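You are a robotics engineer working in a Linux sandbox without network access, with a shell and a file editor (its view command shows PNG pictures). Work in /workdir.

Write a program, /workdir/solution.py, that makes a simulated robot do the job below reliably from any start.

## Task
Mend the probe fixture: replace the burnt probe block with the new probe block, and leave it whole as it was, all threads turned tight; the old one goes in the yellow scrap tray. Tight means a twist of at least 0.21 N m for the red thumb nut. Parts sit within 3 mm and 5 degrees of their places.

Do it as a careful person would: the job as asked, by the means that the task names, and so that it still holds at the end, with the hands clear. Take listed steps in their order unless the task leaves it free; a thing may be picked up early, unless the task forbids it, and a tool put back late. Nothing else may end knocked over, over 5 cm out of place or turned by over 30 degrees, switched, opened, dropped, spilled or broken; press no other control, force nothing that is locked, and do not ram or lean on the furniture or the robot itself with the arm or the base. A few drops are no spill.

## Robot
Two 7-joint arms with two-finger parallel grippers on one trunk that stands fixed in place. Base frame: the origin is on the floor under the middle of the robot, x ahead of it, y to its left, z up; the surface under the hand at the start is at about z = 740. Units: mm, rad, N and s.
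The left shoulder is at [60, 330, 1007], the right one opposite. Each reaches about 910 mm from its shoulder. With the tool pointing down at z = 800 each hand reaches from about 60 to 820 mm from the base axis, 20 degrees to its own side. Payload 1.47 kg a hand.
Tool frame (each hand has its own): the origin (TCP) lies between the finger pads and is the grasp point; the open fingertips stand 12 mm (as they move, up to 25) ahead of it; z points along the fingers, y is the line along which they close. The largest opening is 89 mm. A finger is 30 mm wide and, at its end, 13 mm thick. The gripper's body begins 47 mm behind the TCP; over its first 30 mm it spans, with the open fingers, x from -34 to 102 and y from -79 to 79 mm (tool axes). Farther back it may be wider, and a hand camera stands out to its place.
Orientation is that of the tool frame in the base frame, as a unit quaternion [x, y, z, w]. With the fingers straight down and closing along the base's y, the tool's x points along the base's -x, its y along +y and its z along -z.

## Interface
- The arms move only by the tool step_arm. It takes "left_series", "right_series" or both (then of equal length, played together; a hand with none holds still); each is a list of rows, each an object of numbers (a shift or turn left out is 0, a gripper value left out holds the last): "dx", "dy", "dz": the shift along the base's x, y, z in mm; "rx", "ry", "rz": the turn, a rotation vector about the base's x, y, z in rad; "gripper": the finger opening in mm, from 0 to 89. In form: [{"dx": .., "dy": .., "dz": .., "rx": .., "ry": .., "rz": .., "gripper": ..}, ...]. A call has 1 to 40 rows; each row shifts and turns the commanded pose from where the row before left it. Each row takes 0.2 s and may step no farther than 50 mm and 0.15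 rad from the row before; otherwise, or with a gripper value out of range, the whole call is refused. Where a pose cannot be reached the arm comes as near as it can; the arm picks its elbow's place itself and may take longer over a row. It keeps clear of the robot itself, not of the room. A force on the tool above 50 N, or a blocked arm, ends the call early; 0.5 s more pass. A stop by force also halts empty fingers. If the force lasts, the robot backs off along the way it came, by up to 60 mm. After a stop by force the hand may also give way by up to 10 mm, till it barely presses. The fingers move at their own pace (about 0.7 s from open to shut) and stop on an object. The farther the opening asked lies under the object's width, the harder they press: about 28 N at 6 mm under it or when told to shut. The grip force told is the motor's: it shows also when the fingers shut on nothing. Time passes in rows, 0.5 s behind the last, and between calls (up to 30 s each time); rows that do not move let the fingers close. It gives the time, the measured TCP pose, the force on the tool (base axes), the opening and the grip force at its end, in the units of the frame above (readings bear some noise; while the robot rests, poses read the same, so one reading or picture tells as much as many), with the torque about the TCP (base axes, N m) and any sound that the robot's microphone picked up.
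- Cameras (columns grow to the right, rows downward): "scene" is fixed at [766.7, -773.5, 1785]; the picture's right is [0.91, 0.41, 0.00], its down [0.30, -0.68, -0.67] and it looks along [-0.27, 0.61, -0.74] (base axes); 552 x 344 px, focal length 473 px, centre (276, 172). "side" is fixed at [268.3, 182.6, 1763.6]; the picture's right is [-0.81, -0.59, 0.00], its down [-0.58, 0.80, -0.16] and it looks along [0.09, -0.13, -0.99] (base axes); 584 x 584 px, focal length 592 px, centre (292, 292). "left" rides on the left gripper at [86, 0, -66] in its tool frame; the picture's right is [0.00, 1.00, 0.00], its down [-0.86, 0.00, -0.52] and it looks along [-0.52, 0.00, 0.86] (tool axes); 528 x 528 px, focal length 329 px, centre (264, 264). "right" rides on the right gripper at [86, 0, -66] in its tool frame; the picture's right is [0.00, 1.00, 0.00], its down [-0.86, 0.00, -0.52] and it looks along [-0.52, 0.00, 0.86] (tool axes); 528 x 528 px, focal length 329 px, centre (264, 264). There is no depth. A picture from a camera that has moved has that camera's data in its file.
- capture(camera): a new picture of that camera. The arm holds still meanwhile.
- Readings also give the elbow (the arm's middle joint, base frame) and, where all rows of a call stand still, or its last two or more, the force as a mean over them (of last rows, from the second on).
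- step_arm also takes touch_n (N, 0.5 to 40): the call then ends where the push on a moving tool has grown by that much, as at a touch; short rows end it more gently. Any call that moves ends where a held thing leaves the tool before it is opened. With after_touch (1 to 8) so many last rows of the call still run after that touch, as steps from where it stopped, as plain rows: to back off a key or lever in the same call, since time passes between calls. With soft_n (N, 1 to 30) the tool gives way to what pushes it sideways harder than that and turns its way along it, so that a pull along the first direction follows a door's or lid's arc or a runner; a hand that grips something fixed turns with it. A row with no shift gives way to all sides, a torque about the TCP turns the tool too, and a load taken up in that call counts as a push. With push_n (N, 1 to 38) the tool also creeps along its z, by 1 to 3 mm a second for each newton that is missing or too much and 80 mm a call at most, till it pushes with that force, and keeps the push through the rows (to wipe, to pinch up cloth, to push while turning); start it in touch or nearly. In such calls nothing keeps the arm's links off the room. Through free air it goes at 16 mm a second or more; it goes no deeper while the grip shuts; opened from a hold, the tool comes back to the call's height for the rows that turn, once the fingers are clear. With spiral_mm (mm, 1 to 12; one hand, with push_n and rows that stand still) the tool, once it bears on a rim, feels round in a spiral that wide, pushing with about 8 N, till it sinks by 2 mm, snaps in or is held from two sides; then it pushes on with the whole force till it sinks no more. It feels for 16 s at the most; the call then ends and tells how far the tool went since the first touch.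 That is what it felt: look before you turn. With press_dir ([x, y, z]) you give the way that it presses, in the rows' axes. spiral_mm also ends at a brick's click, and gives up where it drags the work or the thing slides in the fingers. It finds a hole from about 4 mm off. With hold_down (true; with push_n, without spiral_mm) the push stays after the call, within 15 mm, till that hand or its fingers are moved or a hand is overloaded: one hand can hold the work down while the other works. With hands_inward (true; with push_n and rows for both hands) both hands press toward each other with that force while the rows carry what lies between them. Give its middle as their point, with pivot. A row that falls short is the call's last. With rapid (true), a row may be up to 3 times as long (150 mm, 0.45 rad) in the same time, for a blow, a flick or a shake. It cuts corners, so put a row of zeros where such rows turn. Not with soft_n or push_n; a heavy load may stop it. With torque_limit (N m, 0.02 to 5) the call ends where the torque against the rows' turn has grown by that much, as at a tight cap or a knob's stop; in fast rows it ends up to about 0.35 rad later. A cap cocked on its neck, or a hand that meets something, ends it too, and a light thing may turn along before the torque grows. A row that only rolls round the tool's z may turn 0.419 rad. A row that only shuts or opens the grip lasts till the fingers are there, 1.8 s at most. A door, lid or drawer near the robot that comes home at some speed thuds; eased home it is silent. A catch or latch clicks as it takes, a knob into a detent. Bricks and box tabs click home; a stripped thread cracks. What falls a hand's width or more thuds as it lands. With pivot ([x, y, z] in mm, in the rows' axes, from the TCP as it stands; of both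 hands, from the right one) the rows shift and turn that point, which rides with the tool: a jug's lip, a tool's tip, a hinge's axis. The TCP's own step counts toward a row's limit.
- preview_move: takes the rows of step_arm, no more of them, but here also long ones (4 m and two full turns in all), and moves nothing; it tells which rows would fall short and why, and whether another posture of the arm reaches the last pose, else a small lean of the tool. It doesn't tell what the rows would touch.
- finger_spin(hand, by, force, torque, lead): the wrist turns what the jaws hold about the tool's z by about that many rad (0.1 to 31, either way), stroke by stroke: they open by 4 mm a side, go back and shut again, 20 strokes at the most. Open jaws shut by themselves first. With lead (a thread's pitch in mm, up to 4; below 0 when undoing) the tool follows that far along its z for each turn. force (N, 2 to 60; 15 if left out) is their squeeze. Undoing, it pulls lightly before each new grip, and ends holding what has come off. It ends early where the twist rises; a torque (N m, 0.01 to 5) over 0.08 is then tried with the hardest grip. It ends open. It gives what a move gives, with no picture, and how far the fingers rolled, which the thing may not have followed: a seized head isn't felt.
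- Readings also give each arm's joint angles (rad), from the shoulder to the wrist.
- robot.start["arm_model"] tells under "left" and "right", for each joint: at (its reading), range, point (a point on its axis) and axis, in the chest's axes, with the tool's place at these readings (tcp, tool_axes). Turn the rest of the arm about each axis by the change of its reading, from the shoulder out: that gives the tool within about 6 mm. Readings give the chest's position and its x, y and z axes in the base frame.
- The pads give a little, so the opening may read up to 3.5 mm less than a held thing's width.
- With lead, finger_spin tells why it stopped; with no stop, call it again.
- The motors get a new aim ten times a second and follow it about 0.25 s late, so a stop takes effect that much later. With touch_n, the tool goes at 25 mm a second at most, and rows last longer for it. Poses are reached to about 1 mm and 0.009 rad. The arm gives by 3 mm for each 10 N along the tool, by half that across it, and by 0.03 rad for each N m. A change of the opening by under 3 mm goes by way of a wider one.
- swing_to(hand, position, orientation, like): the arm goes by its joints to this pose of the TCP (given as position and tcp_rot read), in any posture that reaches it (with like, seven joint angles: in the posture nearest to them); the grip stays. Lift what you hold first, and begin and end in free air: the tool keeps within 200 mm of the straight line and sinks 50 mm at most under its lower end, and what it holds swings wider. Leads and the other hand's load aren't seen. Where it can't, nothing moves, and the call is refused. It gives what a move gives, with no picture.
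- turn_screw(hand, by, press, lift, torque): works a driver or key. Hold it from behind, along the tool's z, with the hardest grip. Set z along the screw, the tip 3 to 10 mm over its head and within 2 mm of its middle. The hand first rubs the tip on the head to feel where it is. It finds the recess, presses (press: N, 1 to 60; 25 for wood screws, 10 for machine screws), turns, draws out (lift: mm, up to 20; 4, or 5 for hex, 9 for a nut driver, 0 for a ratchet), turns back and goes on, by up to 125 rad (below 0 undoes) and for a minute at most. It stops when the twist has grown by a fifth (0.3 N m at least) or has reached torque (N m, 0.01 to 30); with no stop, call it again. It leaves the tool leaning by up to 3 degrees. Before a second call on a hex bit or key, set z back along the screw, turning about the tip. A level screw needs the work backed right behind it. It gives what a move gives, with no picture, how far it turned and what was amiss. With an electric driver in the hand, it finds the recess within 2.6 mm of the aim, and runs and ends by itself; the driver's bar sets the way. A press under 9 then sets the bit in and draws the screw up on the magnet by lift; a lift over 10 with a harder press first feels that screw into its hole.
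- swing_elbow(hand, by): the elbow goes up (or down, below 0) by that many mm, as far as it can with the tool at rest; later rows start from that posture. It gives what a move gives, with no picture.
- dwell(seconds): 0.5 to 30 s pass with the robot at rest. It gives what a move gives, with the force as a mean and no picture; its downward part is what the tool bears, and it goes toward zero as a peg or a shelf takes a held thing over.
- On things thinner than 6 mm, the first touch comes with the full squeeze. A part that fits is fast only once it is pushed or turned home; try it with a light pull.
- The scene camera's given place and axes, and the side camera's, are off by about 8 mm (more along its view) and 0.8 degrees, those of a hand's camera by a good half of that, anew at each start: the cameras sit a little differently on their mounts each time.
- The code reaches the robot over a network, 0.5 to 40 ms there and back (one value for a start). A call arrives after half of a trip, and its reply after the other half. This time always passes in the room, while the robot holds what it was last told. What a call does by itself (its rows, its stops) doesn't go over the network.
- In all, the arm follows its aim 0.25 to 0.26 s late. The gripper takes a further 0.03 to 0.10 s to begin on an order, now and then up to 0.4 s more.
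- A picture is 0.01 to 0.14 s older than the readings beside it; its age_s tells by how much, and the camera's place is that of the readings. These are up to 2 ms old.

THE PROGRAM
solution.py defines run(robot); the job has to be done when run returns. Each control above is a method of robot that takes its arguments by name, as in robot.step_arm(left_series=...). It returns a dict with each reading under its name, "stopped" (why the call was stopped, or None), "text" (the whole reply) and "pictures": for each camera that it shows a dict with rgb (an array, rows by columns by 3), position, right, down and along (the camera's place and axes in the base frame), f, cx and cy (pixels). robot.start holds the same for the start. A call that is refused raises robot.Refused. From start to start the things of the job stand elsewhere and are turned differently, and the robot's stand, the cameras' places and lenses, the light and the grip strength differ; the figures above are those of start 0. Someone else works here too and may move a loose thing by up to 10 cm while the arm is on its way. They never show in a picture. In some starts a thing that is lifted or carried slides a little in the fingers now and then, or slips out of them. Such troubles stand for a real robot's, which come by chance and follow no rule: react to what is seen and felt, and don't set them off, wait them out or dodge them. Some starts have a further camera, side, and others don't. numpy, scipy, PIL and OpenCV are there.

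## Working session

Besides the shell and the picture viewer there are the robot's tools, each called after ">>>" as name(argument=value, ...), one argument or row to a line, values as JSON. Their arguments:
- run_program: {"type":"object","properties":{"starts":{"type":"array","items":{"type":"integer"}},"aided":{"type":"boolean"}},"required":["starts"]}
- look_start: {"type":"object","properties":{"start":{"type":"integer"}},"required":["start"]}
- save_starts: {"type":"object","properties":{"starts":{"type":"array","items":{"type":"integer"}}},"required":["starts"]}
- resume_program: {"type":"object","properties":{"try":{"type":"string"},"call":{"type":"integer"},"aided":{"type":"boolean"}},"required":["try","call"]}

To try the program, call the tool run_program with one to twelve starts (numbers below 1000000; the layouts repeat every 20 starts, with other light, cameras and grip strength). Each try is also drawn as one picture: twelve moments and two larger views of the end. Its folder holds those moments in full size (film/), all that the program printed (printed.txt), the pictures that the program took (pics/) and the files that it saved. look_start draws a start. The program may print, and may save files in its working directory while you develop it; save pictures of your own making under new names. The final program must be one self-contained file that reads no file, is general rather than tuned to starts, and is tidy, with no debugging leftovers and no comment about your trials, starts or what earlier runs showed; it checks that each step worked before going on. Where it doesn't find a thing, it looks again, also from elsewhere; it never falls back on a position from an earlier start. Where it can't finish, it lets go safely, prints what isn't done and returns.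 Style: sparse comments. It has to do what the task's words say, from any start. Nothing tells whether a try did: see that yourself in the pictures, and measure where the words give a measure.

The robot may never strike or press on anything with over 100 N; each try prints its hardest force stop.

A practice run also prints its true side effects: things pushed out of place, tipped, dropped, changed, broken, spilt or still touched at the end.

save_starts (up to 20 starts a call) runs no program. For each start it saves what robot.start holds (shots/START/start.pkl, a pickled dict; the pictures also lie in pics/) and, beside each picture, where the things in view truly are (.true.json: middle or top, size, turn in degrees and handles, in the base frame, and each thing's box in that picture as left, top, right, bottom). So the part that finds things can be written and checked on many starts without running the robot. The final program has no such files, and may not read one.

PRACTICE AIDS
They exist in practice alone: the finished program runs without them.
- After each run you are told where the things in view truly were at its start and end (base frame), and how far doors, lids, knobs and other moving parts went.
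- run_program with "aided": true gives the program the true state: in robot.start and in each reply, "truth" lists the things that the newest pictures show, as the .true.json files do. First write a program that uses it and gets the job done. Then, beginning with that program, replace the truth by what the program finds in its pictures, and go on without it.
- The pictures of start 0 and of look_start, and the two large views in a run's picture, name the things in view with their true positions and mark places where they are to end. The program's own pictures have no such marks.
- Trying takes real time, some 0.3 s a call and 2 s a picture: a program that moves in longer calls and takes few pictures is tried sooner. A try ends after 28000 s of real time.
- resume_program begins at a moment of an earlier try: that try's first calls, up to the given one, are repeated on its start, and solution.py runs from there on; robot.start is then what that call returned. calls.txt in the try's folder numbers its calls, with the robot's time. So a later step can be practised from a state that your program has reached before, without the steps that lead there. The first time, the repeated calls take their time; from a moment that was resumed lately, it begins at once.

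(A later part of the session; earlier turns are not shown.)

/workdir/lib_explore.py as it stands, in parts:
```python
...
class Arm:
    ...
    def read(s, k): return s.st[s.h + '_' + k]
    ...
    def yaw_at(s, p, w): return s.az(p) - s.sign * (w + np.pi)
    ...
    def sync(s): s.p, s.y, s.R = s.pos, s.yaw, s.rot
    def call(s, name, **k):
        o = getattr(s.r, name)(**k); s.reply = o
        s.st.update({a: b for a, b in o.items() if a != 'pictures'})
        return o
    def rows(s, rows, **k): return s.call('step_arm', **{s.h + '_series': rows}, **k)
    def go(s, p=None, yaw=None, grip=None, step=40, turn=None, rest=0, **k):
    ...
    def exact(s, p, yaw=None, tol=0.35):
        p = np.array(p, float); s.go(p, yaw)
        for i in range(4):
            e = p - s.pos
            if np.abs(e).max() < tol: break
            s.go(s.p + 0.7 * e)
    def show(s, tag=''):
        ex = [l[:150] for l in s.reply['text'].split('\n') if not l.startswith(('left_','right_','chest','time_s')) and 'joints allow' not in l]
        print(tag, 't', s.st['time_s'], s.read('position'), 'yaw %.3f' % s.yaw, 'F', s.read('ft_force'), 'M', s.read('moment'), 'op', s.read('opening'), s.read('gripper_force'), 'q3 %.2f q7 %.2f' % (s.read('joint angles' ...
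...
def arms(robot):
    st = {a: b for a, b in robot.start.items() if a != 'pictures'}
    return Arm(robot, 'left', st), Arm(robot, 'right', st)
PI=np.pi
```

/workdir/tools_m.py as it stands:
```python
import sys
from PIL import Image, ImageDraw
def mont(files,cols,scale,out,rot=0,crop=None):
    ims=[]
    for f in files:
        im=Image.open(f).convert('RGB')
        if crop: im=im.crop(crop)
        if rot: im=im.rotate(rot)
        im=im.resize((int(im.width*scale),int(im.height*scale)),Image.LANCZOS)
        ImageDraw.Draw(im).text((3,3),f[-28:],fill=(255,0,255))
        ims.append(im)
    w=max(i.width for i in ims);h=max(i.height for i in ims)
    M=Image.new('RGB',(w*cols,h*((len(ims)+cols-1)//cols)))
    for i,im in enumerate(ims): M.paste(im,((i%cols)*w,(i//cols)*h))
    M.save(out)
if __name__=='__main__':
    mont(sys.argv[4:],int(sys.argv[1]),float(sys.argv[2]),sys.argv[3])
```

>>> resume_program(
  try="007_start0",
  call=132,
  aided=true,
)

```text
start 0: the program ran to its end; ended at 640 s after 177 calls; force stops 1, the hardest at 50 N; side effects: none; picture: runs/010_start0/film.png
truly, at the start (base frame, mm): new probe block middle [496.0, 316.0, 758.0], turned 66.0 degrees; guard plate middle [447.0, 20.0, 817.0], turned -90.0 degrees; red thumb nut middle [447.0, 92.0, 832.0], turned -90.0 degrees; red thumb nut middle [447.0, -52.0, 832.0], turned -90.0 degrees; burnt probe block middle [447.0, 20.0, 808.0], turned -90.0 degrees; scrap tray top [447.0, -260.0, 744.0], turned -90.0 degrees; yellow scrap tray middle [447.0, -260.0, 754.0], turned -90.0 degrees; leaflet middle [733.0, 12.0, 873.0], turned -106.0 degrees
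truly, at the end (base frame, mm): new probe block middle [496.0, 316.0, 758.0], turned 66.0 degrees; guard plate middle [446.0, 19.0, 817.0], turned -90.0 degrees; red thumb nut middle [447.0, 92.0, 833.0], turned 161.0 degrees; red thumb nut middle [394.0, -58.0, 802.0], turned -91.0 degrees; burnt probe block middle [447.0, 20.0, 808.0], turned -90.0 degrees; scrap tray top [447.0, -260.0, 744.0], turned -90.0 degrees; leaflet middle [733.0, 12.0, 873.0], turned -106.0 degrees; yellow scrap tray middle [447.0, -260.0, 754.0], turned -90.0 degrees
7.5 26.7 q3 0.53 q7 0.11 stops so far: 1, the hardest at 50 N
tight t 618.5 [447.5, 92.7, 847.7] yaw -2.246 F [-0.7, -1.0, 2.6] M [0.0, -0.01, 0.06] op 27.5 27.6 q3 0.52 q7 0.14 stops so far: 1, the hardest at 50 N
tight t 619.9 [447.5, 92.7, 847.7] yaw -2.277 F [0.8, -2.7, 0.4] M [0.0, -0.04, -0.01] op 27.5 26.8 q3 0.51 q7 0.17 stops so far: 1, the hardest at 50 N
tight t 621.2 [447.6, 92.7, 847.6] yaw -2.304 F [0.4, 0.7, 0.2] M [-0.02, 0.0, 0.0] op 27.5 27.2 q3 0.51 q7 0.19 stops so far: 1, the hardest at 50 N
tight t 622.5 [447.6, 92.7, 847.6] yaw -2.336 F [0.2, -0.2, 0.9] M [-0.01, 0.0, -0.01] op 27.5 27.2 q3 0.50 q7 0.22 stops so far: 1, the hardest at 50 N
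tight t 623.9 [447.6, 92.7, 847.6] yaw -2.365 F [0.0, 0.7, 0.4] M [0.0, 0.03, 0.03] op 27.5 27.4 q3 0.50 q7 0.25 stops so far: 1, the hardest at 50 N
tight t 625.2 [447.6, 92.6, 847.6] yaw -2.396 F [-0.6, -1.1, 0.5] M [-0.01, -0.03, 0.01] op 27.5 26.8 q3 0.49 q7 0.27 stops so far: 1, the hardest at 50 N
tight t 626.6 [447.6, 92.6, 847.6] yaw -2.424 F [-0.8, -0.4, 0.0] M [-0.02, -0.01, 0.04] op 27.5 27.5 q3 0.48 q7 0.30 stops so far: 1, the hardest at 50 N
tight t 627.9 [447.6, 92.6, 847.6] yaw -2.456 F [0.0, 0.8, 0.2] M [0.0, -0.03, -0.01] op 27.5 26.8 q3 0.48 q7 0.33 stops so far: 1, the hardest at 50 N
tight t 629.3 [447.6, 92.6, 847.6] yaw -2.488 F [-0.4, 0.2, -0.1] M [0.04, -0.01, 0.02] op 27.5 27.2 q3 0.47 q7 0.36 stops so far: 1, the hardest at 50 N
tight t 630.6 [447.7, 92.6, 847.6] yaw -2.520 F [-0.6, -3.2, 0.0] M [-0.03, -0.01, 0.02] op 27.5 27.3 q3 0.47 q7 0.39 stops so far: 1, the hardest at 50 N
tight t 632.0 [447.7, 92.6, 847.6] yaw -2.547 F [-0.2, -3.0, 1.0] M [-0.02, -0.02, 0.04] op 27.5 27.3 q3 0.46 q7 0.41 stops so far: 1, the hardest at 50 N
tight t 633.3 [447.7, 92.6, 847.6] yaw -2.576 F [0.5, -2.5, 0.9] M [-0.05, -0.05, 0.04] op 27.5 27.6 q3 0.46 q7 0.44 stops so far: 1, the hardest at 50 N
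tight t 634.6 [447.7, 92.6, 847.6] yaw -2.603 F [1.0, -3.1, 0.6] M [0.02, 0.0, 0.09] op 27.5 27.1 q3 0.45 q7 0.47 stops so far: 1, the hardest at 50 N
tight t 636.0 [447.7, 92.5, 847.6] yaw -2.640 F [0.7, -4.1, 0.1] M [0.05, 0.03, 0.02] op 27.5 27.5 q3 0.44 q7 0.50 stops so far: 1, the hardest at 50 N
tight t 637.3 [447.7, 92.5, 847.6] yaw -2.665 F [-0.2, -3.2, 1.3] M [-0.01, 0.02, 0.07] op 27.5 27.1 q3 0.44 q7 0.53 stops so far: 1, the hardest at 50 N
      truth red thumb nut [447.0, 92.0, 833.0] 161.0 0 [824.0, 843.0]
      truth red thumb nut [394.0, -58.0, 802.0] -91.0 46 [782.0, 822.0]
```

```bash
cd /workdir; d=$(ls -d runs/* | tail -1); cat $d/printed.txt | grep -v "nut \[39[01].0, 99" | sed -e 's/stopped in row.*hand)://' -e 's/truth red thumb//' -e 's/q3.*q7/q7/' | cut -c1-170 | head -68; tail -2 $d/calls.txt
```

```text
insert 1 0 t 405.9 [447.7, 19.8, 832.6] yaw -1.571 F [-0.5, 0.4, -0.7] M [-0.05, 0.0, 0.01] op 55.9 27.3 q7 -0.37  the force on the tool changed by as much as was asked; 
      truth guard plate [448.0, 20.0, 817.0] -90.0 1 [812.0, 823.0]
insert 2 0 t 413.9 [448.7, 19.8, 854.4] yaw -1.572 F [-1.1, 0.6, 0.8] M [-0.09, 0.05, -0.12] op 55.9 27.8 q7 -0.40  the force on the tool changed by as much as was asked;
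      truth guard plate [448.0, 20.0, 839.0] -90.0 1 [833.0, 845.0]
insert 0 2 t 421.5 [446.8, 22.6, 854.5] yaw -1.574 F [-0.6, 0.9, 0.8] M [-0.16, -0.02, 0.01] op 55.9 27.3 q7 -0.39  the force on the tool changed by as much as was asked;
      truth guard plate [447.0, 23.0, 840.0] -90.0 1 [834.0, 845.0]
insert 3 0 t 427.0 [449.3, 20.3, 854.5] yaw -1.571 F [-0.6, -0.6, 1.5] M [-0.24, 0.08, -0.06] op 55.9 27.7 q7 -0.40  the force on the tool changed by as much as was asked
      truth guard plate [449.0, 20.0, 839.0] -90.0 0 [834.0, 845.0]
insert 0 0 t 438.9 [447.9, 19.8, 832.6] yaw -1.571 F [1.0, 0.0, 0.3] M [-0.19, -0.02, 0.01] op 55.9 27.6 q7 -0.39  the force on the tool changed by as much as was asked; 
      truth guard plate [448.0, 20.0, 818.0] -90.0 1 [812.0, 823.0]
grip t 452.6 [377.3, -58.5, 815.9] yaw -1.554 F [-36.8, -0.7, 15.8] M [0.03, 0.83, -0.11] op 26.6 19.0 q7 -0.52 stops so far: 1, the hardest at 50 N
       nut [394.0, -58.0, 802.0] -91.0 46 [782.0, 822.0]
touch t 462.0 [446.8, -52.1, 851.8] yaw -0.719 F [0.8, 0.3, -0.4] M [-0.01, 0.04, 0.0] op 20.4 0.0 q7 -1.30 stops so far: 1, the hardest at 50 N
       nut [394.0, -58.0, 802.0] -91.0 46 [782.0, 822.0]
start t 465.6 [446.3, -52.5, 847.6] yaw -4.718 F [-2.5, -0.4, 5.8] M [-0.06, 0.09, 0.08] op 20.4 0.3 q7 2.32 stops so far: 1, the hardest at 50 N
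       nut [394.0, -58.0, 802.0] -91.0 46 [782.0, 822.0]
pull t 467.2 [446.9, -52.4, 849.2] yaw -4.719 F [-0.1, 0.3, 0.2] M [0.0, 0.01, -0.02] op 20.4 0.0 q7 2.32 stops so far: 1, the hardest at 50 N
run t 477.3 [447.7, -52.2, 847.6] yaw -4.718 F [-1.3, -1.2, 7.7] M [0.04, 0.05, 0.09] op 19.5 1.2 q7 2.32 stops so far: 1, the hardest at 50 N
       nut [394.0, -58.0, 802.0] -91.0 46 [782.0, 822.0]
run t 485.1 [448.0, -52.2, 847.7] yaw -1.602 F [-0.4, -0.9, 3.4] M [0.0, 0.0, -0.01] op 20.5 0.6 q7 -0.64 stops so far: 1, the hardest at 50 N  the torque grew by the amo
       nut [394.0, -58.0, 802.0] -91.0 46 [782.0, 822.0]
rest t 486.6 [448.0, -52.2, 847.7] yaw -1.602 F [-0.1, -0.9, 2.6] M [-0.07, -0.01, 0.0] op 20.5 0.7 q7 -0.64 stops so far: 1, the hardest at 50 N
tight t 488.0 [448.6, -51.3, 847.6] yaw -1.629 F [-0.7, 0.1, 0.7] M [-0.02, -0.02, 0.0] op 20.5 0.1 q7 -0.62 stops so far: 1, the hardest at 50 N
tight t 489.3 [448.7, -51.2, 847.6] yaw -1.660 F [-0.9, 0.4, 0.6] M [-0.02, 0.01, 0.01] op 20.5 0.1 q7 -0.59 stops so far: 1, the hardest at 50 N
tight t 490.7 [448.7, -51.2, 847.6] yaw -1.687 F [0.9, 0.5, -0.2] M [0.01, 0.04, -0.02] op 20.5 0.1 q7 -0.56 stops so far: 1, the hardest at 50 N
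tight t 492.0 [448.7, -51.2, 847.6] yaw -1.715 F [-0.2, 0.0, -0.8] M [0.02, 0.05, 0.02] op 20.5 0.0 q7 -0.54 stops so far: 1, the hardest at 50 N
tight t 493.4 [449.0, -52.2, 847.7] yaw -1.749 F [0.2, 0.2, 0.1] M [0.03, 0.01, 0.03] op 20.5 0.1 q7 -0.51 stops so far: 1, the hardest at 50 N
tight t 494.7 [448.2, -52.5, 847.6] yaw -1.776 F [0.8, 0.0, 1.3] M [0.01, 0.0, 0.01] op 20.5 0.1 q7 -0.49 stops so far: 1, the hardest at 50 N
tight t 496.0 [448.0, -51.6, 847.5] yaw -1.806 F [-0.7, -0.4, -0.2] M [-0.02, 0.03, 0.01] op 20.5 0.0 q7 -0.46 stops so far: 1, the hardest at 50 N
tight t 497.4 [448.6, -51.6, 847.6] yaw -1.835 F [-0.5, 1.7, 3.1] M [-0.01, -0.08, 0.02] op 20.5 0.0 q7 -0.43 stops so far: 1, the hardest at 50 N
tight t 498.7 [448.6, -51.7, 847.6] yaw -1.866 F [0.2, -0.6, 0.1] M [-0.01, 0.01, -0.01] op 20.5 0.1 q7 -0.40 stops so far: 1, the hardest at 50 N
tight t 500.1 [448.6, -51.6, 847.6] yaw -1.895 F [0.3, 0.5, -0.4] M [0.0, -0.02, -0.02] op 20.5 0.0 q7 -0.38 stops so far: 1, the hardest at 50 N
tight t 501.4 [448.1, -50.6, 847.7] yaw -1.929 F [0.3, 0.8, -1.2] M [0.0, 0.01, 0.02] op 20.5 0.1 q7 -0.34 stops so far: 1, the hardest at 50 N
tight t 502.8 [448.1, -50.6, 847.7] yaw -1.958 F [-0.3, -0.2, -0.7] M [0.0, 0.0, 0.03] op 20.5 0.1 q7 -0.32 stops so far: 1, the hardest at 50 N
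tight t 504.1 [448.1, -50.5, 847.8] yaw -1.988 F [0.9, 0.0, 0.9] M [-0.02, 0.02, 0.01] op 20.5 0.1 q7 -0.29 stops so far: 1, the hardest at 50 N
tight t 505.4 [448.1, -50.4, 847.7] yaw -2.017 F [0.9, 0.8, 0.6] M [0.0, 0.0, 0.03] op 20.5 0.0 q7 -0.26 stops so far: 1, the hardest at 50 N
tight t 506.8 [448.2, -51.6, 847.5] yaw -2.048 F [0.5, -0.1, -0.2] M [-0.02, 0.03, 0.02] op 20.5 0.1 q7 -0.24 stops so far: 1, the hardest at 50 N
tight t 508.1 [448.2, -51.5, 847.5] yaw -2.076 F [0.1, 0.7, -0.2] M [-0.03, 0.0, 0.0] op 20.5 0.0 q7 -0.21 stops so far: 1, the hardest at 50 N
tight t 509.5 [448.3, -51.7, 847.5] yaw -2.106 F [0.0, -0.3, 0.4] M [0.0, 0.02, -0.03] op 20.5 0.1 q7 -0.18 stops so far: 1, the hardest at 50 N
tight t 510.8 [448.0, -50.6, 847.6] yaw -2.140 F [1.0, -0.3, -0.4] M [0.01, -0.03, 0.0] op 20.5 0.1 q7 -0.15 stops so far: 1, the hardest at 50 N
tight t 512.2 [448.0, -50.6, 847.6] yaw -2.165 F [-0.1, 0.3, 0.4] M [-0.01, -0.02, 0.01] op 20.5 0.1 q7 -0.13 stops so far: 1, the hardest at 50 N
tight t 513.5 [447.5, -52.2, 847.6] yaw -2.197 F [0.1, 0.3, -0.1] M [0.0, -0.01, -0.02] op 20.5 0.1 q7 -0.10 stops so far: 1, the hardest at 50 N
tight t 514.9 [447.5, -52.2, 847.6] yaw -2.223 F [-0.1, -0.7, -0.5] M [-0.02, -0.01, 0.0] op 20.5 0.0 q7 -0.08 stops so far: 1, the hardest at 50 N
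tight t 516.2 [447.9, -51.4, 847.7] yaw -2.257 F [0.7, 0.2, 0.1] M [0.0, -0.01, 0.02] op 20.5 0.0 q7 -0.04 stops so far: 1, the hardest at 50 N
tight t 517.6 [447.9, -51.4, 847.6] yaw -2.286 F [0.3, -0.2, -0.4] M [0.0, 0.01, 0.0] op 20.5 0.0 q7 -0.02 stops so far: 1, the hardest at 50 N
tight t 518.9 [447.9, -51.4, 847.6] yaw -2.318 F [0.5, 0.5, 0.5] M [0.0, 0.02, 0.02] op 20.5 0.0 q7 0.01 stops so far: 1, the hardest at 50 N
tight t 520.2 [447.9, -51.4, 847.6] yaw -2.344 F [0.5, 1.1, -0.1] M [-0.01, -0.01, -0.02] op 20.5 0.0 q7 0.04 stops so far: 1, the hardest at 50 N
       nut [394.0, -58.0, 802.0] -91.0 46 [782.0, 822.0]
grip t 530.1 [391.9, 99.4, 819.5] yaw -1.559 F [-6.7, 1.5, -0.2] M [-0.02, -0.01, 0.03] op 28.2 27.0 q7 -0.27 stops so far: 1, the hardest at 50 N
       nut [449.0, 91.0, 847.0] -4.0 0 [837.0, 856.0]
       nut [394.0, -58.0, 802.0] -91.0 46 [782.0, 822.0]
touch t 539.7 [448.9, 92.1, 863.7] yaw -0.507 F [0.4, 0.9, 0.1] M [-0.01, 0.0, -0.03] op 28.2 27.7 q7 -1.36 stops so far: 1, the hardest at 50 N  the force on the tool ch
       nut [449.0, 92.0, 844.0] -4.0 0 [834.0, 854.0]
       nut [394.0, -58.0, 802.0] -91.0 46 [782.0, 822.0]
spiral t 544.4 [446.4, 92.5, 857.2] yaw -0.507 F [-0.5, -0.3, 0.5] M [0.03, 0.01, 0.0] op 27.8 27.1 q7 -1.36 the right tool went since the first touch: [-2.9, -0.2, -6.4]
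       nut [447.0, 92.0, 838.0] -5.0 0 [828.0, 847.0]
       nut [394.0, -58.0, 802.0] -91.0 46 [782.0, 822.0]
start t 548.0 [447.2, 91.3, 856.3] yaw -4.518 F [-2.5, -3.3, 5.5] M [-0.04, 0.05, 0.01] op 27.8 26.8 q7 2.30 stops so far: 1, the hardest at 50 N
       nut [447.0, 92.0, 837.0] 125.0 0 [828.0, 847.0]
       nut [394.0, -58.0, 802.0] -91.0 46 [782.0, 822.0]
pull t 549.6 [447.2, 91.3, 856.3] yaw -4.513 F [2.1, -2.4, -1.6] M [-0.03, -0.02, -0.02] op 27.8 27.3 q7 2.30 stops so far: 1, the hardest at 50 N
run t 559.3 [446.8, 91.9, 852.2] yaw -4.513 F [1.6, -2.3, 0.6] M [-0.03, -0.1, 0.03] op 26.9 26.9 q7 2.29 stops so far: 1, the hardest at 50 N
       nut [447.0, 92.0, 837.0] -124.0 0 [827.0, 846.0]
       nut [394.0, -58.0, 802.0] -91.0 46 [782.0, 822.0]
run t 567.6 [447.1, 91.5, 851.1] yaw -4.518 F [0.3, -5.7, 2.1] M [0.05, -0.07, 0.04] op 27.5 27.6 q7 2.30 stops so far: 1, the hardest at 50 N
       nut [447.0, 92.0, 836.0] -17.0 0 [826.0, 845.0]
       nut [394.0, -58.0, 802.0] -91.0 46 [782.0, 822.0]
run t 576.4 [447.2, 91.8, 850.9] yaw -4.517 F [-0.4, -4.8, 0.0] M [0.02, -0.04, 0.01] op 27.1 27.0 q7 2.29 stops so far: 1, the hardest at 50 N
308 638.8 s step_arm
309 639.5 s step_arm
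```

```bash
cd /workdir; d=$(ls -d runs/* | tail -1); cat $d/printed.txt | grep -v "nut \[39[0-4].0," | sed -e 's/stopped in row.*hand)://' -e 's/truth red thumb//' -e 's/q3.*q7/q7/' -e 's/stops so far.*50 N//' | cut -c1-190 | grep -A10 "t 576.4" | head -12
```

```text
run t 576.4 [447.2, 91.8, 850.9] yaw -4.517 F [-0.4, -4.8, 0.0] M [0.02, -0.04, 0.01] op 27.1 27.0 q7 2.29 
       nut [447.0, 92.0, 835.0] 90.0 0 [826.0, 845.0]
run t 585.5 [447.2, 91.4, 849.2] yaw -4.510 F [-1.2, -4.2, 0.6] M [0.01, 0.0, 0.04] op 27.8 27.2 q7 2.26 
       nut [447.0, 92.0, 834.0] -162.0 0 [825.0, 844.0]
run t 594.3 [447.1, 91.1, 847.9] yaw -4.517 F [-0.5, -4.5, 1.4] M [0.0, -0.02, 0.02] op 27.7 27.4 q7 2.26 
       nut [447.0, 92.0, 834.0] -55.0 0 [824.0, 843.0]
run t 602.1 [447.3, 92.9, 847.7] yaw -1.919 F [0.3, -0.2, 0.8] M [0.03, 0.01, 0.03] op 27.5 27.2 q7 -0.17   the torque grew by the amount asked; the commanded pose is now the measured one
       nut [447.0, 92.0, 833.0] -157.0 0 [824.0, 843.0]
rest t 603.7 [447.3, 92.9, 847.7] yaw -1.919 F [0.7, -0.4, -0.7] M [0.0, -0.02, -0.04] op 27.5 27.4 q7 -0.17 
tight t 605.1 [447.3, 92.9, 847.7] yaw -1.943 F [-0.6, -0.4, -0.5] M [0.0, 0.0, 0.03] op 27.5 27.6 q7 -0.14 
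tight t 606.4 [447.4, 92.8, 847.7] yaw -1.981 F [0.6, 2.8, 0.3] M [0.02, 0.01, 0.01] op 27.5 26.9 q7 -0.11 
```

```bash
cd /workdir; sed -i "s/ex = \[l\[:150\] for l in s.reply\['text'\].split('\\\\n') if not l.startswith(('left_','right_','chest','time_s'))/ex = [l[:110] for l in s.reply['text'].split('\\\\n') if not l.startswith(('left_','right_','chest','time_s','stops so'))/" lib_explore.py; grep -c "stops so" lib_explore.py; cat lib_explore.py > solution.py; cat >> solution.py <<'E'

def run(robot):
    L,a = arms(robot); a.watch=[]
    x,y=447,92; z=852.5
    def tr():
        o=robot.capture(camera='right')
        return [(t['centre'],t['yaw']) for t in o['truth'] if 'nut' in t['name'] and t['centre'][0]>440]
    a.go([x,y,880],a.yaw_at([x,y],-2.2))
    for i in range(12):
        a.go(grip=38); a.go([x,y,z],a.yaw_at([x,y],-2.2),turn=0.4); a.go(grip=20,rest=1)
        z-=0.6
        a.go([x,y,z],a.yaw_at([x,y],2.2),turn=0.1,torque_limit=0.1); a.show('run'); print(tr())
        if a.reply['stopped']: break
    a.go(grip=38); a.go([x,y,z],a.yaw_at([x,y],-1),turn=0.4); a.go(grip=20,rest=1)
    y0=a.yaw
    for k in range(40):
        a.go(None,a.y-0.03,rest=1); m1=a.read('moment')[2]; a.call('dwell',seconds=2); 
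        print('%.3f'%(a.yaw-y0), m1, a.read('moment'), a.read('opening'), tr() if k%4==0 else '', a.reply['text'].split('\n')[-1][:60] if 'sound' in a.reply['text'] else '')
        if abs(a.read('moment')[2])>0.55: break
    a.go(grip=40,rest=1); print(tr()); a.go([x,y,880])
E
```

```text
1
```

>>> resume_program(
  try="010_start0",
  call=309,
  aided=true,
)

```text
start 0: the program ran to its end; ended at 960 s after 169 calls; force stops 3, the hardest at 76 N; side effects: none; picture: runs/011_start0/film.png
truly, at the start (base frame, mm): new probe block middle [496.0, 316.0, 758.0], turned 66.0 degrees; guard plate middle [447.0, 20.0, 817.0], turned -90.0 degrees; red thumb nut middle [447.0, 92.0, 832.0], turned -90.0 degrees; red thumb nut middle [447.0, -52.0, 832.0], turned -90.0 degrees; burnt probe block middle [447.0, 20.0, 808.0], turned -90.0 degrees; scrap tray top [447.0, -260.0, 744.0], turned -90.0 degrees; yellow scrap tray middle [447.0, -260.0, 754.0], turned -90.0 degrees; leaflet middle [733.0, 12.0, 873.0], turned -106.0 degrees
truly, at the end (base frame, mm): new probe block middle [496.0, 316.0, 758.0], turned 66.0 degrees; guard plate middle [470.0, 94.0, 800.0], turned -158.0 degrees; red thumb nut middle [326.0, 84.0, 749.0], turned -95.0 degrees; red thumb nut middle [345.0, 33.0, 754.0], turned -94.0 degrees; burnt probe block middle [570.0, 14.0, 760.0], turned -92.0 degrees; scrap tray top [447.0, -260.0, 744.0], turned -90.0 degrees; leaflet middle [733.0, 12.0, 873.0], turned -106.0 degrees; yellow scrap tray middle [447.0, -260.0, 754.0], turned -90.0 degrees
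9, 851.6] yaw -4.513 F [-0.9, -0.8, -0.3] M [-0.01, -0.05, -0.03] op 20.0 0.0 q3 -0.62 q7 1.96
[]
run t 723.9 [446.7, 90.5, 850.9] yaw -4.515 F [-0.6, -0.4, 0.3] M [-0.04, 0.02, 0.01] op 19.8 0.1 q3 -0.63 q7 1.96
[]
run t 738.7 [446.4, 90.9, 851.5] yaw -4.517 F [0.3, -0.4, 0.1] M [-0.01, 0.02, 0.04] op 19.9 0.0 q3 -0.62 q7 1.96
[]
run t 753.5 [447.3, 90.8, 852.0] yaw -4.517 F [-0.1, -0.3, -1.0] M [-0.01, -0.01, -0.01] op 19.9 0.0 q3 -0.62 q7 1.96
[]
run t 768.3 [447.4, 91.7, 851.6] yaw -4.515 F [-0.2, -0.3, 0.3] M [0.0, 0.02, -0.01] op 20.1 0.0 q3 -0.63 q7 1.95
[]
run t 783.1 [447.0, 90.4, 851.4] yaw -4.515 F [0.4, 0.1, 0.0] M [-0.03, -0.01, -0.02] op 20.1 0.0 q3 -0.61 q7 1.96
[]
run t 797.9 [446.4, 90.6, 850.6] yaw -4.513 F [0.0, -0.2, 0.4] M [-0.01, -0.01, -0.02] op 20.0 0.0 q3 -0.60 q7 1.97
[]
run t 812.8 [446.6, 91.5, 851.1] yaw -4.513 F [0.4, 0.7, 0.2] M [0.03, 0.04, -0.01] op 19.7 0.1 q3 -0.60 q7 1.97
[]
-0.030 -0.05 [0.0, 0.01, 0.0] 19.8 [] 
-0.061 -0.04 [0.01, 0.03, -0.05] 19.8  
-0.094 -0.01 [-0.01, 0.0, 0.01] 19.8  
-0.121 0.02 [0.01, 0.03, 0.03] 19.8  
-0.152 -0.02 [0.03, 0.02, -0.02] 19.8 [] 
-0.185 -0.03 [0.01, -0.02, 0.0] 19.8  
-0.210 0.0 [-0.02, -0.04, 0.02] 19.8  
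-0.244 -0.01 [0.0, 0.01, 0.0] 19.8  
-0.275 -0.02 [0.0, -0.01, 0.0] 19.8 [] 
-0.301 0.01 [-0.02, 0.02, 0.01] 19.8  
-0.336 -0.02 [-0.03, 0.0, 0.02] 19.8  
-0.360 0.0 [0.0, -0.03, -0.01] 19.8  
-0.393 -0.01 [0.03, -0.03, 0.0] 19.8 [] 
-0.427 0.0 [0.01, 0.01, 0.01] 19.8  
-0.458 -0.01 [0.01, -0.01, 0.01] 19.8  
-0.484 -0.02 [-0.02, 0.0, 0.0] 19.8  
-0.514 -0.05 [0.0, -0.02, -0.04] 19.8 [] 
-0.542 -0.01 [-0.03, 0.0, 0.02] 19.8  
-0.572 -0.01 [0.0, 0.0, -0.01] 19.8  
-0.602 -0.03 [-0.01, 0.03, -0.01] 19.8  
-0.631 -0.04 [0.01, -0.02, -0.04] 19.8 [] 
-0.660 -0.02 [0.01, -0.01, 0.0] 19.8  
-0.693 0.0 [0.01, 0.0, 0.0] 19.8  
-0.723 -0.01 [-0.03, 0.01, 0.0] 19.8  
-0.756 0.0 [0.0, 0.02, -0.04] 19.8 [] 
-0.782 0.01 [0.03, -0.03, -0.01] 19.8  
-0.814 0.0 [0.0, -0.02, -0.02] 19.8  
-0.846 0.03 [0.0, 0.02, 0.0] 19.8  
-0.869 -0.01 [-0.02, 0.05, 0.01] 19.8 [] 
-0.900 -0.02 [0.01, 0.0, -0.02] 19.8  
-0.933 -0.01 [0.02, -0.02, 0.0] 19.8  
-0.962 0.01 [-0.01, 0.01, 0.01] 19.8  
-0.991 -0.04 [-0.02, -0.02, 0.03] 19.8 [] 
-1.025 -0.02 [0.02, 0.01, -0.03] 19.8  
-1.052 0.0 [0.01, -0.01, -0.01] 19.8  
-1.084 0.01 [-0.03, 0.0, 0.01] 19.8  
-1.114 0.0 [-0.02, -0.01, 0.0] 19.8 [] 
-1.144 0.02 [-0.02, -0.03, -0.02] 19.8  
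-1.175 -0.02 [-0.02, 0.01, 0.01] 19.8  
-1.201 0.0 [-0.01, 0.02, -0.01] 19.8  
[]
```

```bash
cd /workdir; d=runs/011_start0; head -6 $d/printed.txt | cut -c1-250; ls $d/film; for n in 129 133 160 165 170 175 200 230 260 309 310 311 312; do echo "$(grep "^$n " $d/calls.txt) | $(grep "^$n " runs/010_start0/calls.txt)"; done; python3 -c "
from tools_m import mont
import glob
mont(sorted(glob.glob('$d/film/*'))[:6],3,0.8,'my/a.png')
"
```

```text
run t 649.7 [447.2, 90.0, 851.8] yaw -4.515 F [0.3, -0.6, -0.3] M [0.01, 0.0, -0.06] op 20.0 0.0 q3 -0.61 q7 1.96
[]
run t 664.7 [446.9, 90.2, 851.0] yaw -4.518 F [0.2, -0.4, 0.2] M [0.0, 0.01, -0.01] op 20.0 0.0 q3 -0.63 q7 1.96
[]
run t 679.5 [446.9, 90.7, 851.4] yaw -4.517 F [-0.1, -0.1, 0.8] M [0.02, -0.04, 0.0] op 19.8 0.1 q3 -0.64 q7 1.95
[]
00_395s.png
01_439s.png
02_462s.png
03_514s.png
04_541s.png
05_602s.png
06_637s.png
07_714s.png
08_752s.png
09_839s.png
10_884s.png
11_960s.png
129 390.3 s step_arm | 129 390.3 s step_arm
133 396.1 s step_arm | 133 396.1 s step_arm
160 427.0 s capture | 160 427.0 s capture
165 431.1 s step_arm | 165 431.1 s step_arm
170 441.2 s step_arm | 170 441.3 s step_arm
175 445.8 s step_arm | 175 445.9 s step_arm
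200 481.8 s step_arm | 200 488.0 s step_arm
230 520.1 s step_arm | 230 526.0 s step_arm
260 559.4 s capture | 260 567.7 s capture
309 628.8 s step_arm | 309 639.5 s step_arm
310 636.6 s step_arm | 
311 637.8 s step_arm | 
312 638.6 s step_arm | 
```

View /workdir/my/a.png

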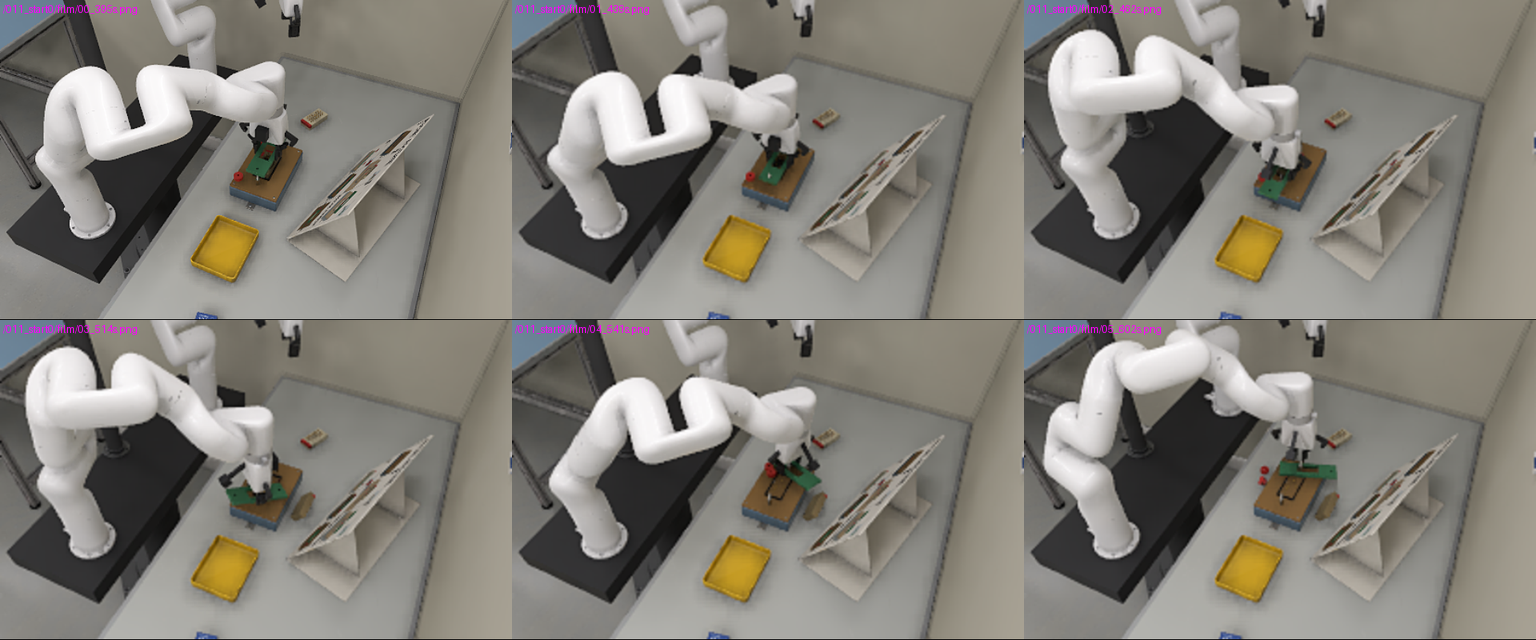

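```bash
cd /workdir; cat lib_explore.py > solution.py; cat >> solution.py <<'E'

def run(robot):
    L,a = arms(robot); a.watch=[]
    L.go([380,330,1080],PI/2)
    x,y=447,-52; z=852.5
    def tr():
        o=robot.capture(camera='right')
        return [(t['yaw']) for t in o['truth'] if 'nut' in t['name'] and abs(t['centre'][1]-y)<5]
    def mom():
        m=[]
        for i in range(4):
            a.rows([{'dx':0}]); m.append(a.read('moment')[2])
        return np.mean(m)
    a.go([x,y,900],a.yaw_at([x,y],0),grip=38); a.exact([x,y,z]); a.go(grip=20,rest=2); print(tr(), a.read('opening'),a.read('gripper_force'))
    y0=a.yaw; out=[]
    for k in range(12):
        a.go(None,a.y+0.015); out.append('%.3f:%.2f'%(a.yaw-y0,mom()))
    print(*out,tr())
    a.go(None,a.y+0.5); print(tr())
    out=[]
    for k in range(45):
        a.go(None,a.y-0.05); m=mom(); out.append('%.2f:%.2f'%(a.yaw-y0,m))
        if k%5==4: print(*out,tr(),a.read('opening')); out=[]
        if abs(m)>0.6: break
    print(*out,tr()); a.show()
    a.go(grip=38,rest=1); print(tr())
    a.go(None,a.yaw_at([x,y],0)); a.go(grip=20,rest=2);y0=a.yaw; out=[]
    for k in range(16):
        a.go(None,a.y+0.02); out.append('%.3f:%.2f'%(a.yaw-y0,mom()))
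    print(*out,tr())
    a.go(None,a.y+1.0); print(tr())
    a.go(grip=38,rest=1); a.go(None,a.yaw_at([x,y],-1.5))
    a.call('finger_spin',hand='right',by=3.0,force=25,lead=1.0,torque=0.3); print(a.reply['text'][-420:]); a.show(); print(tr())
    a.sync(); a.go([x,y,900])
E
```

```text
(no output)
```

>>> run_program(
  starts=[0],
  aided=true,
)

```text
start 0: the program ran to its end; ended at 312 s after 399 calls; force stops 0; side effects: none; picture: runs/012_start0/film.png
truly, at the start (base frame, mm): new probe block middle [496.0, 316.0, 758.0], turned 66.0 degrees; guard plate middle [447.0, 20.0, 817.0], turned -90.0 degrees; red thumb nut middle [447.0, 92.0, 832.0], turned -90.0 degrees; red thumb nut middle [447.0, -52.0, 832.0], turned -90.0 degrees; burnt probe block middle [447.0, 20.0, 808.0], turned -90.0 degrees; scrap tray top [447.0, -260.0, 744.0], turned -90.0 degrees; yellow scrap tray middle [447.0, -260.0, 754.0], turned -90.0 degrees; leaflet middle [733.0, 12.0, 873.0], turned -106.0 degrees
truly, at the end (base frame, mm): new probe block middle [496.0, 316.0, 758.0], turned 66.0 degrees; guard plate middle [447.0, 20.0, 817.0], turned -90.0 degrees; red thumb nut middle [447.0, 92.0, 832.0], turned -90.0 degrees; red thumb nut middle [447.0, -52.0, 832.0], turned -104.0 degrees; burnt probe block middle [447.0, 20.0, 808.0], turned -90.0 degrees; scrap tray top [447.0, -260.0, 744.0], turned -90.0 degrees; yellow scrap tray middle [447.0, -260.0, 754.0], turned -90.0 degrees; leaflet middle [733.0, 12.0, 873.0], turned -106.0 degrees; blue power relay middle [497.0, -460.0, 755.0], turned -78.0 degrees
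[-90.0] 27.8 27.2
0.006:-0.00 0.025:-0.03 0.042:-0.03 0.055:-0.03 0.070:-0.01 0.087:-0.03 0.100:-0.03 0.117:-0.01 0.132:-0.02 0.145:-0.03 0.165:-0.04 0.173:-0.03 [-80.0]
[-52.0]
0.63:-0.01 0.58:-0.00 0.54:0.03 0.48:-0.01 0.43:0.01 [-67.0] 27.8
0.38:0.04 0.33:0.02 0.28:0.03 0.23:0.03 0.18:0.03 [-81.0] 27.8
0.13:0.04 0.08:0.05 0.03:0.05 -0.02:0.04 -0.07:0.05 [-95.0] 27.8
-0.12:0.07 -0.17:0.10 -0.22:0.08 -0.27:0.17 -0.31:0.06 [-107.0] 28.0
-0.37:0.14 -0.42:0.07 -0.47:0.04 -0.52:0.02 -0.57:0.04 [-108.0] 27.7
-0.62:-0.07 -0.67:0.10 -0.72:0.07 -0.76:0.15 -0.82:0.15 [-114.0] 27.2
-0.87:0.16 -0.92:0.16 -0.97:0.17 -1.01:0.17 -1.07:0.17 [-119.0] 28.1
-1.11:0.13 -1.16:0.11 -1.22:0.11 -1.27:0.02 -1.32:-0.02 [-120.0] 27.6
-1.37:0.03 -1.42:0.12 -1.46:0.18 -1.51:0.17 -1.56:0.15 [-122.0] 27.3
[-122.0]
 t 228.0 [447.6, -52.6, 851.1] yaw -4.082 F [1.0, 2.0, -4.3] M [-0.06, 0.22, 0.06] op 27.3 26.5 q3 -0.38 q7 1.49
[-122.0]
0.011:0.07 0.034:0.09 0.053:0.04 0.070:-0.06 0.085:-0.03 0.102:-0.18 0.126:-0.12 0.147:-0.10 0.163:-0.14 0.184:-0.12 0.204:-0.14 0.221:-0.15 0.243:-0.10 0.263:-0.05 0.281:-0.09 0.303:-0.08 [-114.0]
[-56.0]
]
right_mean force: [-0.31, 0.11, 0.11]
right_moment: [0.0, -0.03, 0.01]
right_opening: 42.3
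right_gripper_force: 0.1
right_joint angles: [0.703, 0.176, -0.086, 2.176, 0.023, 0.792, -1.012]
right_elbow: [139.8, -264.5, 1286.1]
chest position: [0.1, -0.2, 1007.0]
chest axes: [[1.0, 0.0, 0.0], [0.0, 1.0, 0.0], [0.0, 0.0, 1.0]]
fingers rolled: 0.733
strokes: 2
stopped: the twist at the wrist rose to the torque asked for
 t 311.0 [447.0, -52.9, 852.9] yaw -1.526 F [0.7, 0.2, 0.0] M [0.0, -0.03, 0.01] op 42.3 0.1 q3 -0.09 q7 -1.01 fingers rolled: 0.733 strokes: 2 stopped: the twist at the wrist rose to the torque asked for
[-104.0]
```

```bash
cd /workdir; cat lib_explore.py > solution.py; cat >> solution.py <<'E'

def run(robot):
    L,a = arms(robot); a.watch=[]
    L.go([380,330,1080],PI/2)
    x,y=447,-52; z=852.5
    def tr():
        o=robot.capture(camera='right')
        return [(t['yaw']) for t in o['truth'] if 'nut' in t['name'] and abs(t['centre'][1]-y)<5]
    a.go([x,y,900],a.yaw_at([x,y],0),grip=38); a.exact([x,y,z]); a.go(grip=20,rest=2); print(tr(), a.read('opening'),a.read('gripper_force'))
    for lim in (0.3,0.2,0.15,0.1):
        y0=a.yaw
        a.go(None,a.y+0.1,turn=0.02,torque_limit=lim); print('undo',lim,'%.3f'%(a.yaw-y0),a.read('moment')[2],tr(),bool(a.reply['stopped']))
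    a.go(None,a.y+0.4); print(tr())
    for lim in (0.06,0.1,0.15,0.2,0.25,0.3,0.35,0.45):
        y0=a.yaw
        a.go(None,a.y-0.7,turn=0.02,torque_limit=lim); print('do',lim,'%.3f'%(a.yaw-y0),a.read('moment')[2],tr(),bool(a.reply['stopped']))
        a.go(grip=38,rest=1); a.go([x,y,z],a.yaw_at([x,y],0)); a.go(grip=20,rest=2)
    a.go(None,a.y+1.3); print(tr())
    a.go(grip=38,rest=1)
    for tq in (0.1,0.2,0.25,0.3,0.35,0.4,0.5,0.6,0.8,1.0,1.5):
        a.go([x,y,z],a.yaw_at([x,y],-1.0))
        a.call('finger_spin',hand='right',by=2.0,force=25,lead=1.0,torque=tq); a.sync(); print(tq,a.st['time_s'],'%.2f'%a.yaw,a.reply['text'].split('1.0]]')[-1].replace('\n',' | ')[-150:],tr())
    a.go([x,y,900])
E
```

```text
(no output)
```

>>> run_program(
  starts=[0],
  aided=true,
)

```text
start 0: the program ran to its end; ended at 221 s after 96 calls; force stops 0; side effects: none; picture: runs/013_start0/film.png
truly, at the start (base frame, mm): new probe block middle [496.0, 316.0, 758.0], turned 66.0 degrees; guard plate middle [447.0, 20.0, 817.0], turned -90.0 degrees; red thumb nut middle [447.0, 92.0, 832.0], turned -90.0 degrees; red thumb nut middle [447.0, -52.0, 832.0], turned -90.0 degrees; burnt probe block middle [447.0, 20.0, 808.0], turned -90.0 degrees; scrap tray top [447.0, -260.0, 744.0], turned -90.0 degrees; yellow scrap tray middle [447.0, -260.0, 754.0], turned -90.0 degrees; leaflet middle [733.0, 12.0, 873.0], turned -106.0 degrees
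truly, at the end (base frame, mm): new probe block middle [496.0, 316.0, 758.0], turned 66.0 degrees; guard plate middle [447.0, 20.0, 817.0], turned -90.0 degrees; red thumb nut middle [447.0, 92.0, 832.0], turned -90.0 degrees; red thumb nut middle [447.0, -52.0, 832.0], turned -123.0 degrees; burnt probe block middle [447.0, 20.0, 808.0], turned -90.0 degrees; scrap tray top [447.0, -260.0, 744.0], turned -90.0 degrees; yellow scrap tray middle [447.0, -260.0, 754.0], turned -90.0 degrees; leaflet middle [733.0, 12.0, 873.0], turned -106.0 degrees; blue power relay middle [497.0, -460.0, 755.0], turned -78.0 degrees
[-90.0] 27.7 27.2
undo 0.3 0.100 -0.05 [-84.0] False
undo 0.2 0.095 -0.01 [-79.0] False
undo 0.15 0.106 -0.01 [-73.0] False
undo 0.1 0.099 0.05 [-68.0] False
[-45.0]
do 0.06 -0.514 0.0 [-75.0] True
do 0.1 -0.217 -0.08 [-85.0] True
do 0.15 -0.108 -0.06 [-91.0] True
do 0.2 -0.131 0.0 [-98.0] True
do 0.25 -0.025 -0.22 [-100.0] True
do 0.3 -0.115 -0.18 [-106.0] True
do 0.35 -0.160 -0.09 [-108.0] True
do 0.45 -0.299 -0.14 [-114.0] True
[-56.0]
0.1 98.9 -2.05  | fingers rolled: 0.367 | strokes: 2 | stopped: the twist at the wrist rose to the torque asked for [-87.0]
0.2 112.1 -1.70  | fingers rolled: 0.035 | strokes: 2 | stopped: the twist at the wrist rose to the torque asked for [-99.0]
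0.25 124.9 -1.59  | fingers rolled: 0.035 | strokes: 2 | stopped: the twist at the wrist rose to the torque asked for [-104.0]
0.3 137.3 -1.62  | fingers rolled: 0.017 | strokes: 2 | stopped: the twist at the wrist rose to the torque asked for [-108.0]
0.35 150.1 -1.69  | fingers rolled: 0.035 | strokes: 2 | stopped: the twist at the wrist rose to the torque asked for [-112.0]
0.4 163.3 -1.75  | fingers rolled: 0.035 | strokes: 2 | stopped: the twist at the wrist rose to the torque asked for [-116.0]
0.5 172.7 -3.52  | fingers rolled: 2.007 | strokes: 2 [-118.0]
0.6 184.4 -3.52  | fingers rolled: 2.007 | strokes: 2 [-119.0]
0.8 196.4 -3.51  | fingers rolled: 2.007 | strokes: 2 [-121.0]
1.0 208.0 -3.52  | fingers rolled: 2.007 | strokes: 2 [-122.0]
1.5 219.3 -3.52  | fingers rolled: 2.007 | strokes: 2 [-123.0]
```

```bash
cd /workdir; cat > t_cal.py <<'E'
import numpy as np, pickle, cv2
from scipy.spatial.transform import Rotation as Rot
from scipy.optimize import least_squares
np.set_printoptions(suppress=True, precision=3, linewidth=200)
def load(f): return pickle.load(open(f,'rb'))[0]
def cam(p,d):
    R=np.c_[p['right'],p['down'],p['along']]; u,_,v=np.linalg.svd(R); R=u@v
    return p['position']+R@d[:3], R@Rot.from_rotvec(d[3:6]/200).as_matrix()
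def proj(p,d,X):
    c,R=cam(p,d); Y=(X-c)@R; u=Y[:,:2]/Y[:,2:]
    if len(d)>6: u=u*(1+d[6]/100+d[7]/100*(u**2).sum(1,keepdims=True))
    return u*p['f']+[p['cx'],p['cy']]-0.5
def box(a,b,z0,z1): return np.array([[x,y,z] for x in(-a,a) for y in(-b,b) for z in (z0,z1)],float)
def cyl(r,z0,z1,n=24): t=np.arange(n)*2*np.pi/n; return np.array([[r*np.cos(a),r*np.sin(a),z] for a in t for z in (z0,z1)])
def classes(rgb):
    hsv=cv2.cvtColor(rgb.astype(np.float32)/255,cv2.COLOR_RGB2HSV); h,s,v=hsv.transpose(2,0,1)
    return dict(red=((h<14)|(h>335))&(s>.22)&(v>.12),green=(h>100)&(h<175)&(s>.15)&(v>.1),brown=(h>16)&(h<38)&(s>.3)&(v>.1))
def samp(im,pts): return cv2.remap(im,pts[...,0].astype(np.float32),pts[...,1].astype(np.float32),cv2.INTER_LINEAR,borderMode=cv2.BORDER_REPLICATE)
def edges(p,d,V,mask,R):
    uv=proj(p,d,V); hull=cv2.convexHull(uv.astype(np.float32),returnPoints=False).ravel(); c=uv[hull].mean(0)
    I,J,T=[],[],[]
    for i,j in zip(hull,np.roll(hull,-1)):
        n=max(1,int(np.linalg.norm(uv[i]-uv[j])/5))
        for k in range(n): I.append(i);J.append(j);T.append((k+.5)/n)
    I,J,T=np.array(I),np.array(J),np.array(T)[:,None]
    q=proj(p,d,V[I]*(1-T)+V[J]*T); e=uv[J]-uv[I]; N=np.c_[e[:,1],-e[:,0]]/np.linalg.norm(e,axis=1)[:,None]; N*=np.sign(((q-c)*N).sum(1))[:,None]
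    s=np.arange(-R-3,R+3.01,.5); P=q[:,None]+s[None,:,None]*N[:,None]
    m=samp(mask.astype(np.float32),P); img=p['rgb'].astype(np.float32)
    cs=np.cumsum(np.c_[np.zeros(len(m)),m],1); k=np.arange(6,len(s)-6)
    sc=(cs[:,k]-cs[:,k-6]-(cs[:,k+7]-cs[:,k+1]))/6; b=(sc-0.01*np.abs(s[k])).argmax(1); ok=sc[np.arange(len(b)),b]>.7
    q=q+s[k][b][:,None]*N
    s2=np.arange(-3,3.01,.25); C=samp(img,q[:,None]+s2[None,:,None]*N[:,None]); a=C[:,:3].mean(1); o=C[:,-3:].mean(1)
    al=np.clip(((C-o[:,None])*(a-o)[:,None]).sum(2)/(((a-o)**2).sum(1)[:,None]+1e-6),0,1)
    q=q+((al.sum(1)-al[:,0]/2-al[:,-1]/2)*.25-3)[:,None]*N
    ok&=(q>4).all(1)&(q<523).all(1)&(o.max(1)>45)
    return I[ok],J[ok],T[ok],q[ok],N[ok]
if __name__=='__main__':
    views=[load('runs/003_start0/cal%d.pkl'%i) for i in range(8)]
    M=[classes(v['rgb']) for v in views]
    def model(x):
        g=x[8:]; o=np.array([447+g[0],20+g[1],790])
        return [('green',box(28+g[2],88+g[3],22+g[4],32)+o),('brown',box(75+g[5],110+g[6],-6+g[7],0+g[11])+o),('red',cyl(14+g[8],38+g[9],51+g[10])+o+[0,72,0]),('red',cyl(14+g[8],38+g[9],51+g[10])+o+[0,-72,0])]
    x=np.zeros(20)
    for R in (20,14,10,6,3,3):
        E=[[edges(v,x[:8],V,m[c],R) for c,V in model(x)] for v,m in zip(views,M)]
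        def res(x,split=False):
            out=[[((proj(v,x[:8],V[I]*(1-T)+V[J]*T)-q)*N).sum(1) for (c,V),(I,J,T,q,N) in zip(model(x),e)] for v,e in zip(views,E)]
            return out if split else np.r_[np.concatenate(sum(out,[])),x*0.02]
        x=least_squares(res,x,loss='cauchy',f_scale=max(.4,R/6)).x
        print(R,x[:8],x[8:],np.median(np.abs(res(x))))
    for o in res(x,True): print([(len(r),round(float(np.median(r)),2),round(float(np.median(abs(r))),2)) for r in o if len(r)])
    np.save('my/cal0r.npy',x[:8])
E
python3 t_cal.py
```

```text
20 [ 1.34   1.859  4.927 -0.25   0.379  0.376 -0.726 -0.548] [ 0.471 -0.174 -0.128  0.318  7.597 -1.495 -1.268  7.372 -0.299  1.832  0.374 -1.415] 0.1870091318670759
14 [ 1.36   1.724  4.954 -0.343  0.376  0.373 -0.651 -0.54 ] [ 0.485 -0.163 -0.135  0.233  8.258 -1.59  -1.363  4.633 -0.061  1.75   0.24   0.528] 0.16303064215408739
10 [ 1.371  1.545  4.956 -0.496  0.364  0.371 -0.574 -0.504] [ 0.491 -0.154 -0.147  0.112  8.816 -1.734 -1.536  4.941 -0.066  1.656  0.154 -1.194] 0.15433471423555145
6 [ 1.375  1.446  4.914 -0.585  0.362  0.368 -0.496 -0.481] [ 0.494 -0.153 -0.151  0.017  9.227 -1.835 -1.659  4.923 -0.067  1.615  0.088 -2.041] 0.15098055393326354
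3 [ 1.392  1.387  4.951 -0.651  0.346  0.357 -0.517 -0.523] [ 0.496 -0.148 -0.143  0.     9.533 -1.863 -1.688  5.003 -0.061  1.637  0.071 -2.604] 0.14533342616130046
3 [ 1.393  1.38   4.954 -0.657  0.345  0.359 -0.515 -0.523] [ 0.495 -0.151 -0.144  0.     9.5   -1.874 -1.703  5.024 -0.062  1.628  0.073 -2.743] 0.14744789244611053
[(141, -0.0, 0.09), (150, -0.13, 0.14), (21, -0.2, 0.2), (22, -0.23, 0.39)]
[(95, 0.01, 0.14), (202, 0.07, 0.13), (22, 0.1, 0.16), (22, 0.26, 0.26)]
[(144, 0.01, 0.13), (204, 0.03, 0.14), (24, -0.06, 0.31), (23, -0.01, 0.15)]
[(85, -0.09, 0.24), (185, -0.03, 0.11), (25, -0.03, 0.22), (19, -0.05, 0.16)]
[(146, -0.05, 0.13), (192, 0.09, 0.14), (26, 0.1, 0.18), (24, -0.11, 0.13)]
[(135, -0.03, 0.13), (198, 0.13, 0.2), (24, 0.24, 0.28), (27, -0.06, 0.08)]
[(126, 0.02, 0.12), (200, -0.0, 0.12), (24, 0.04, 0.26), (22, 0.14, 0.23)]
[(121, -0.02, 0.13), (199, -0.17, 0.25), (22, 0.07, 0.13), (26, 0.04, 0.44)]
```

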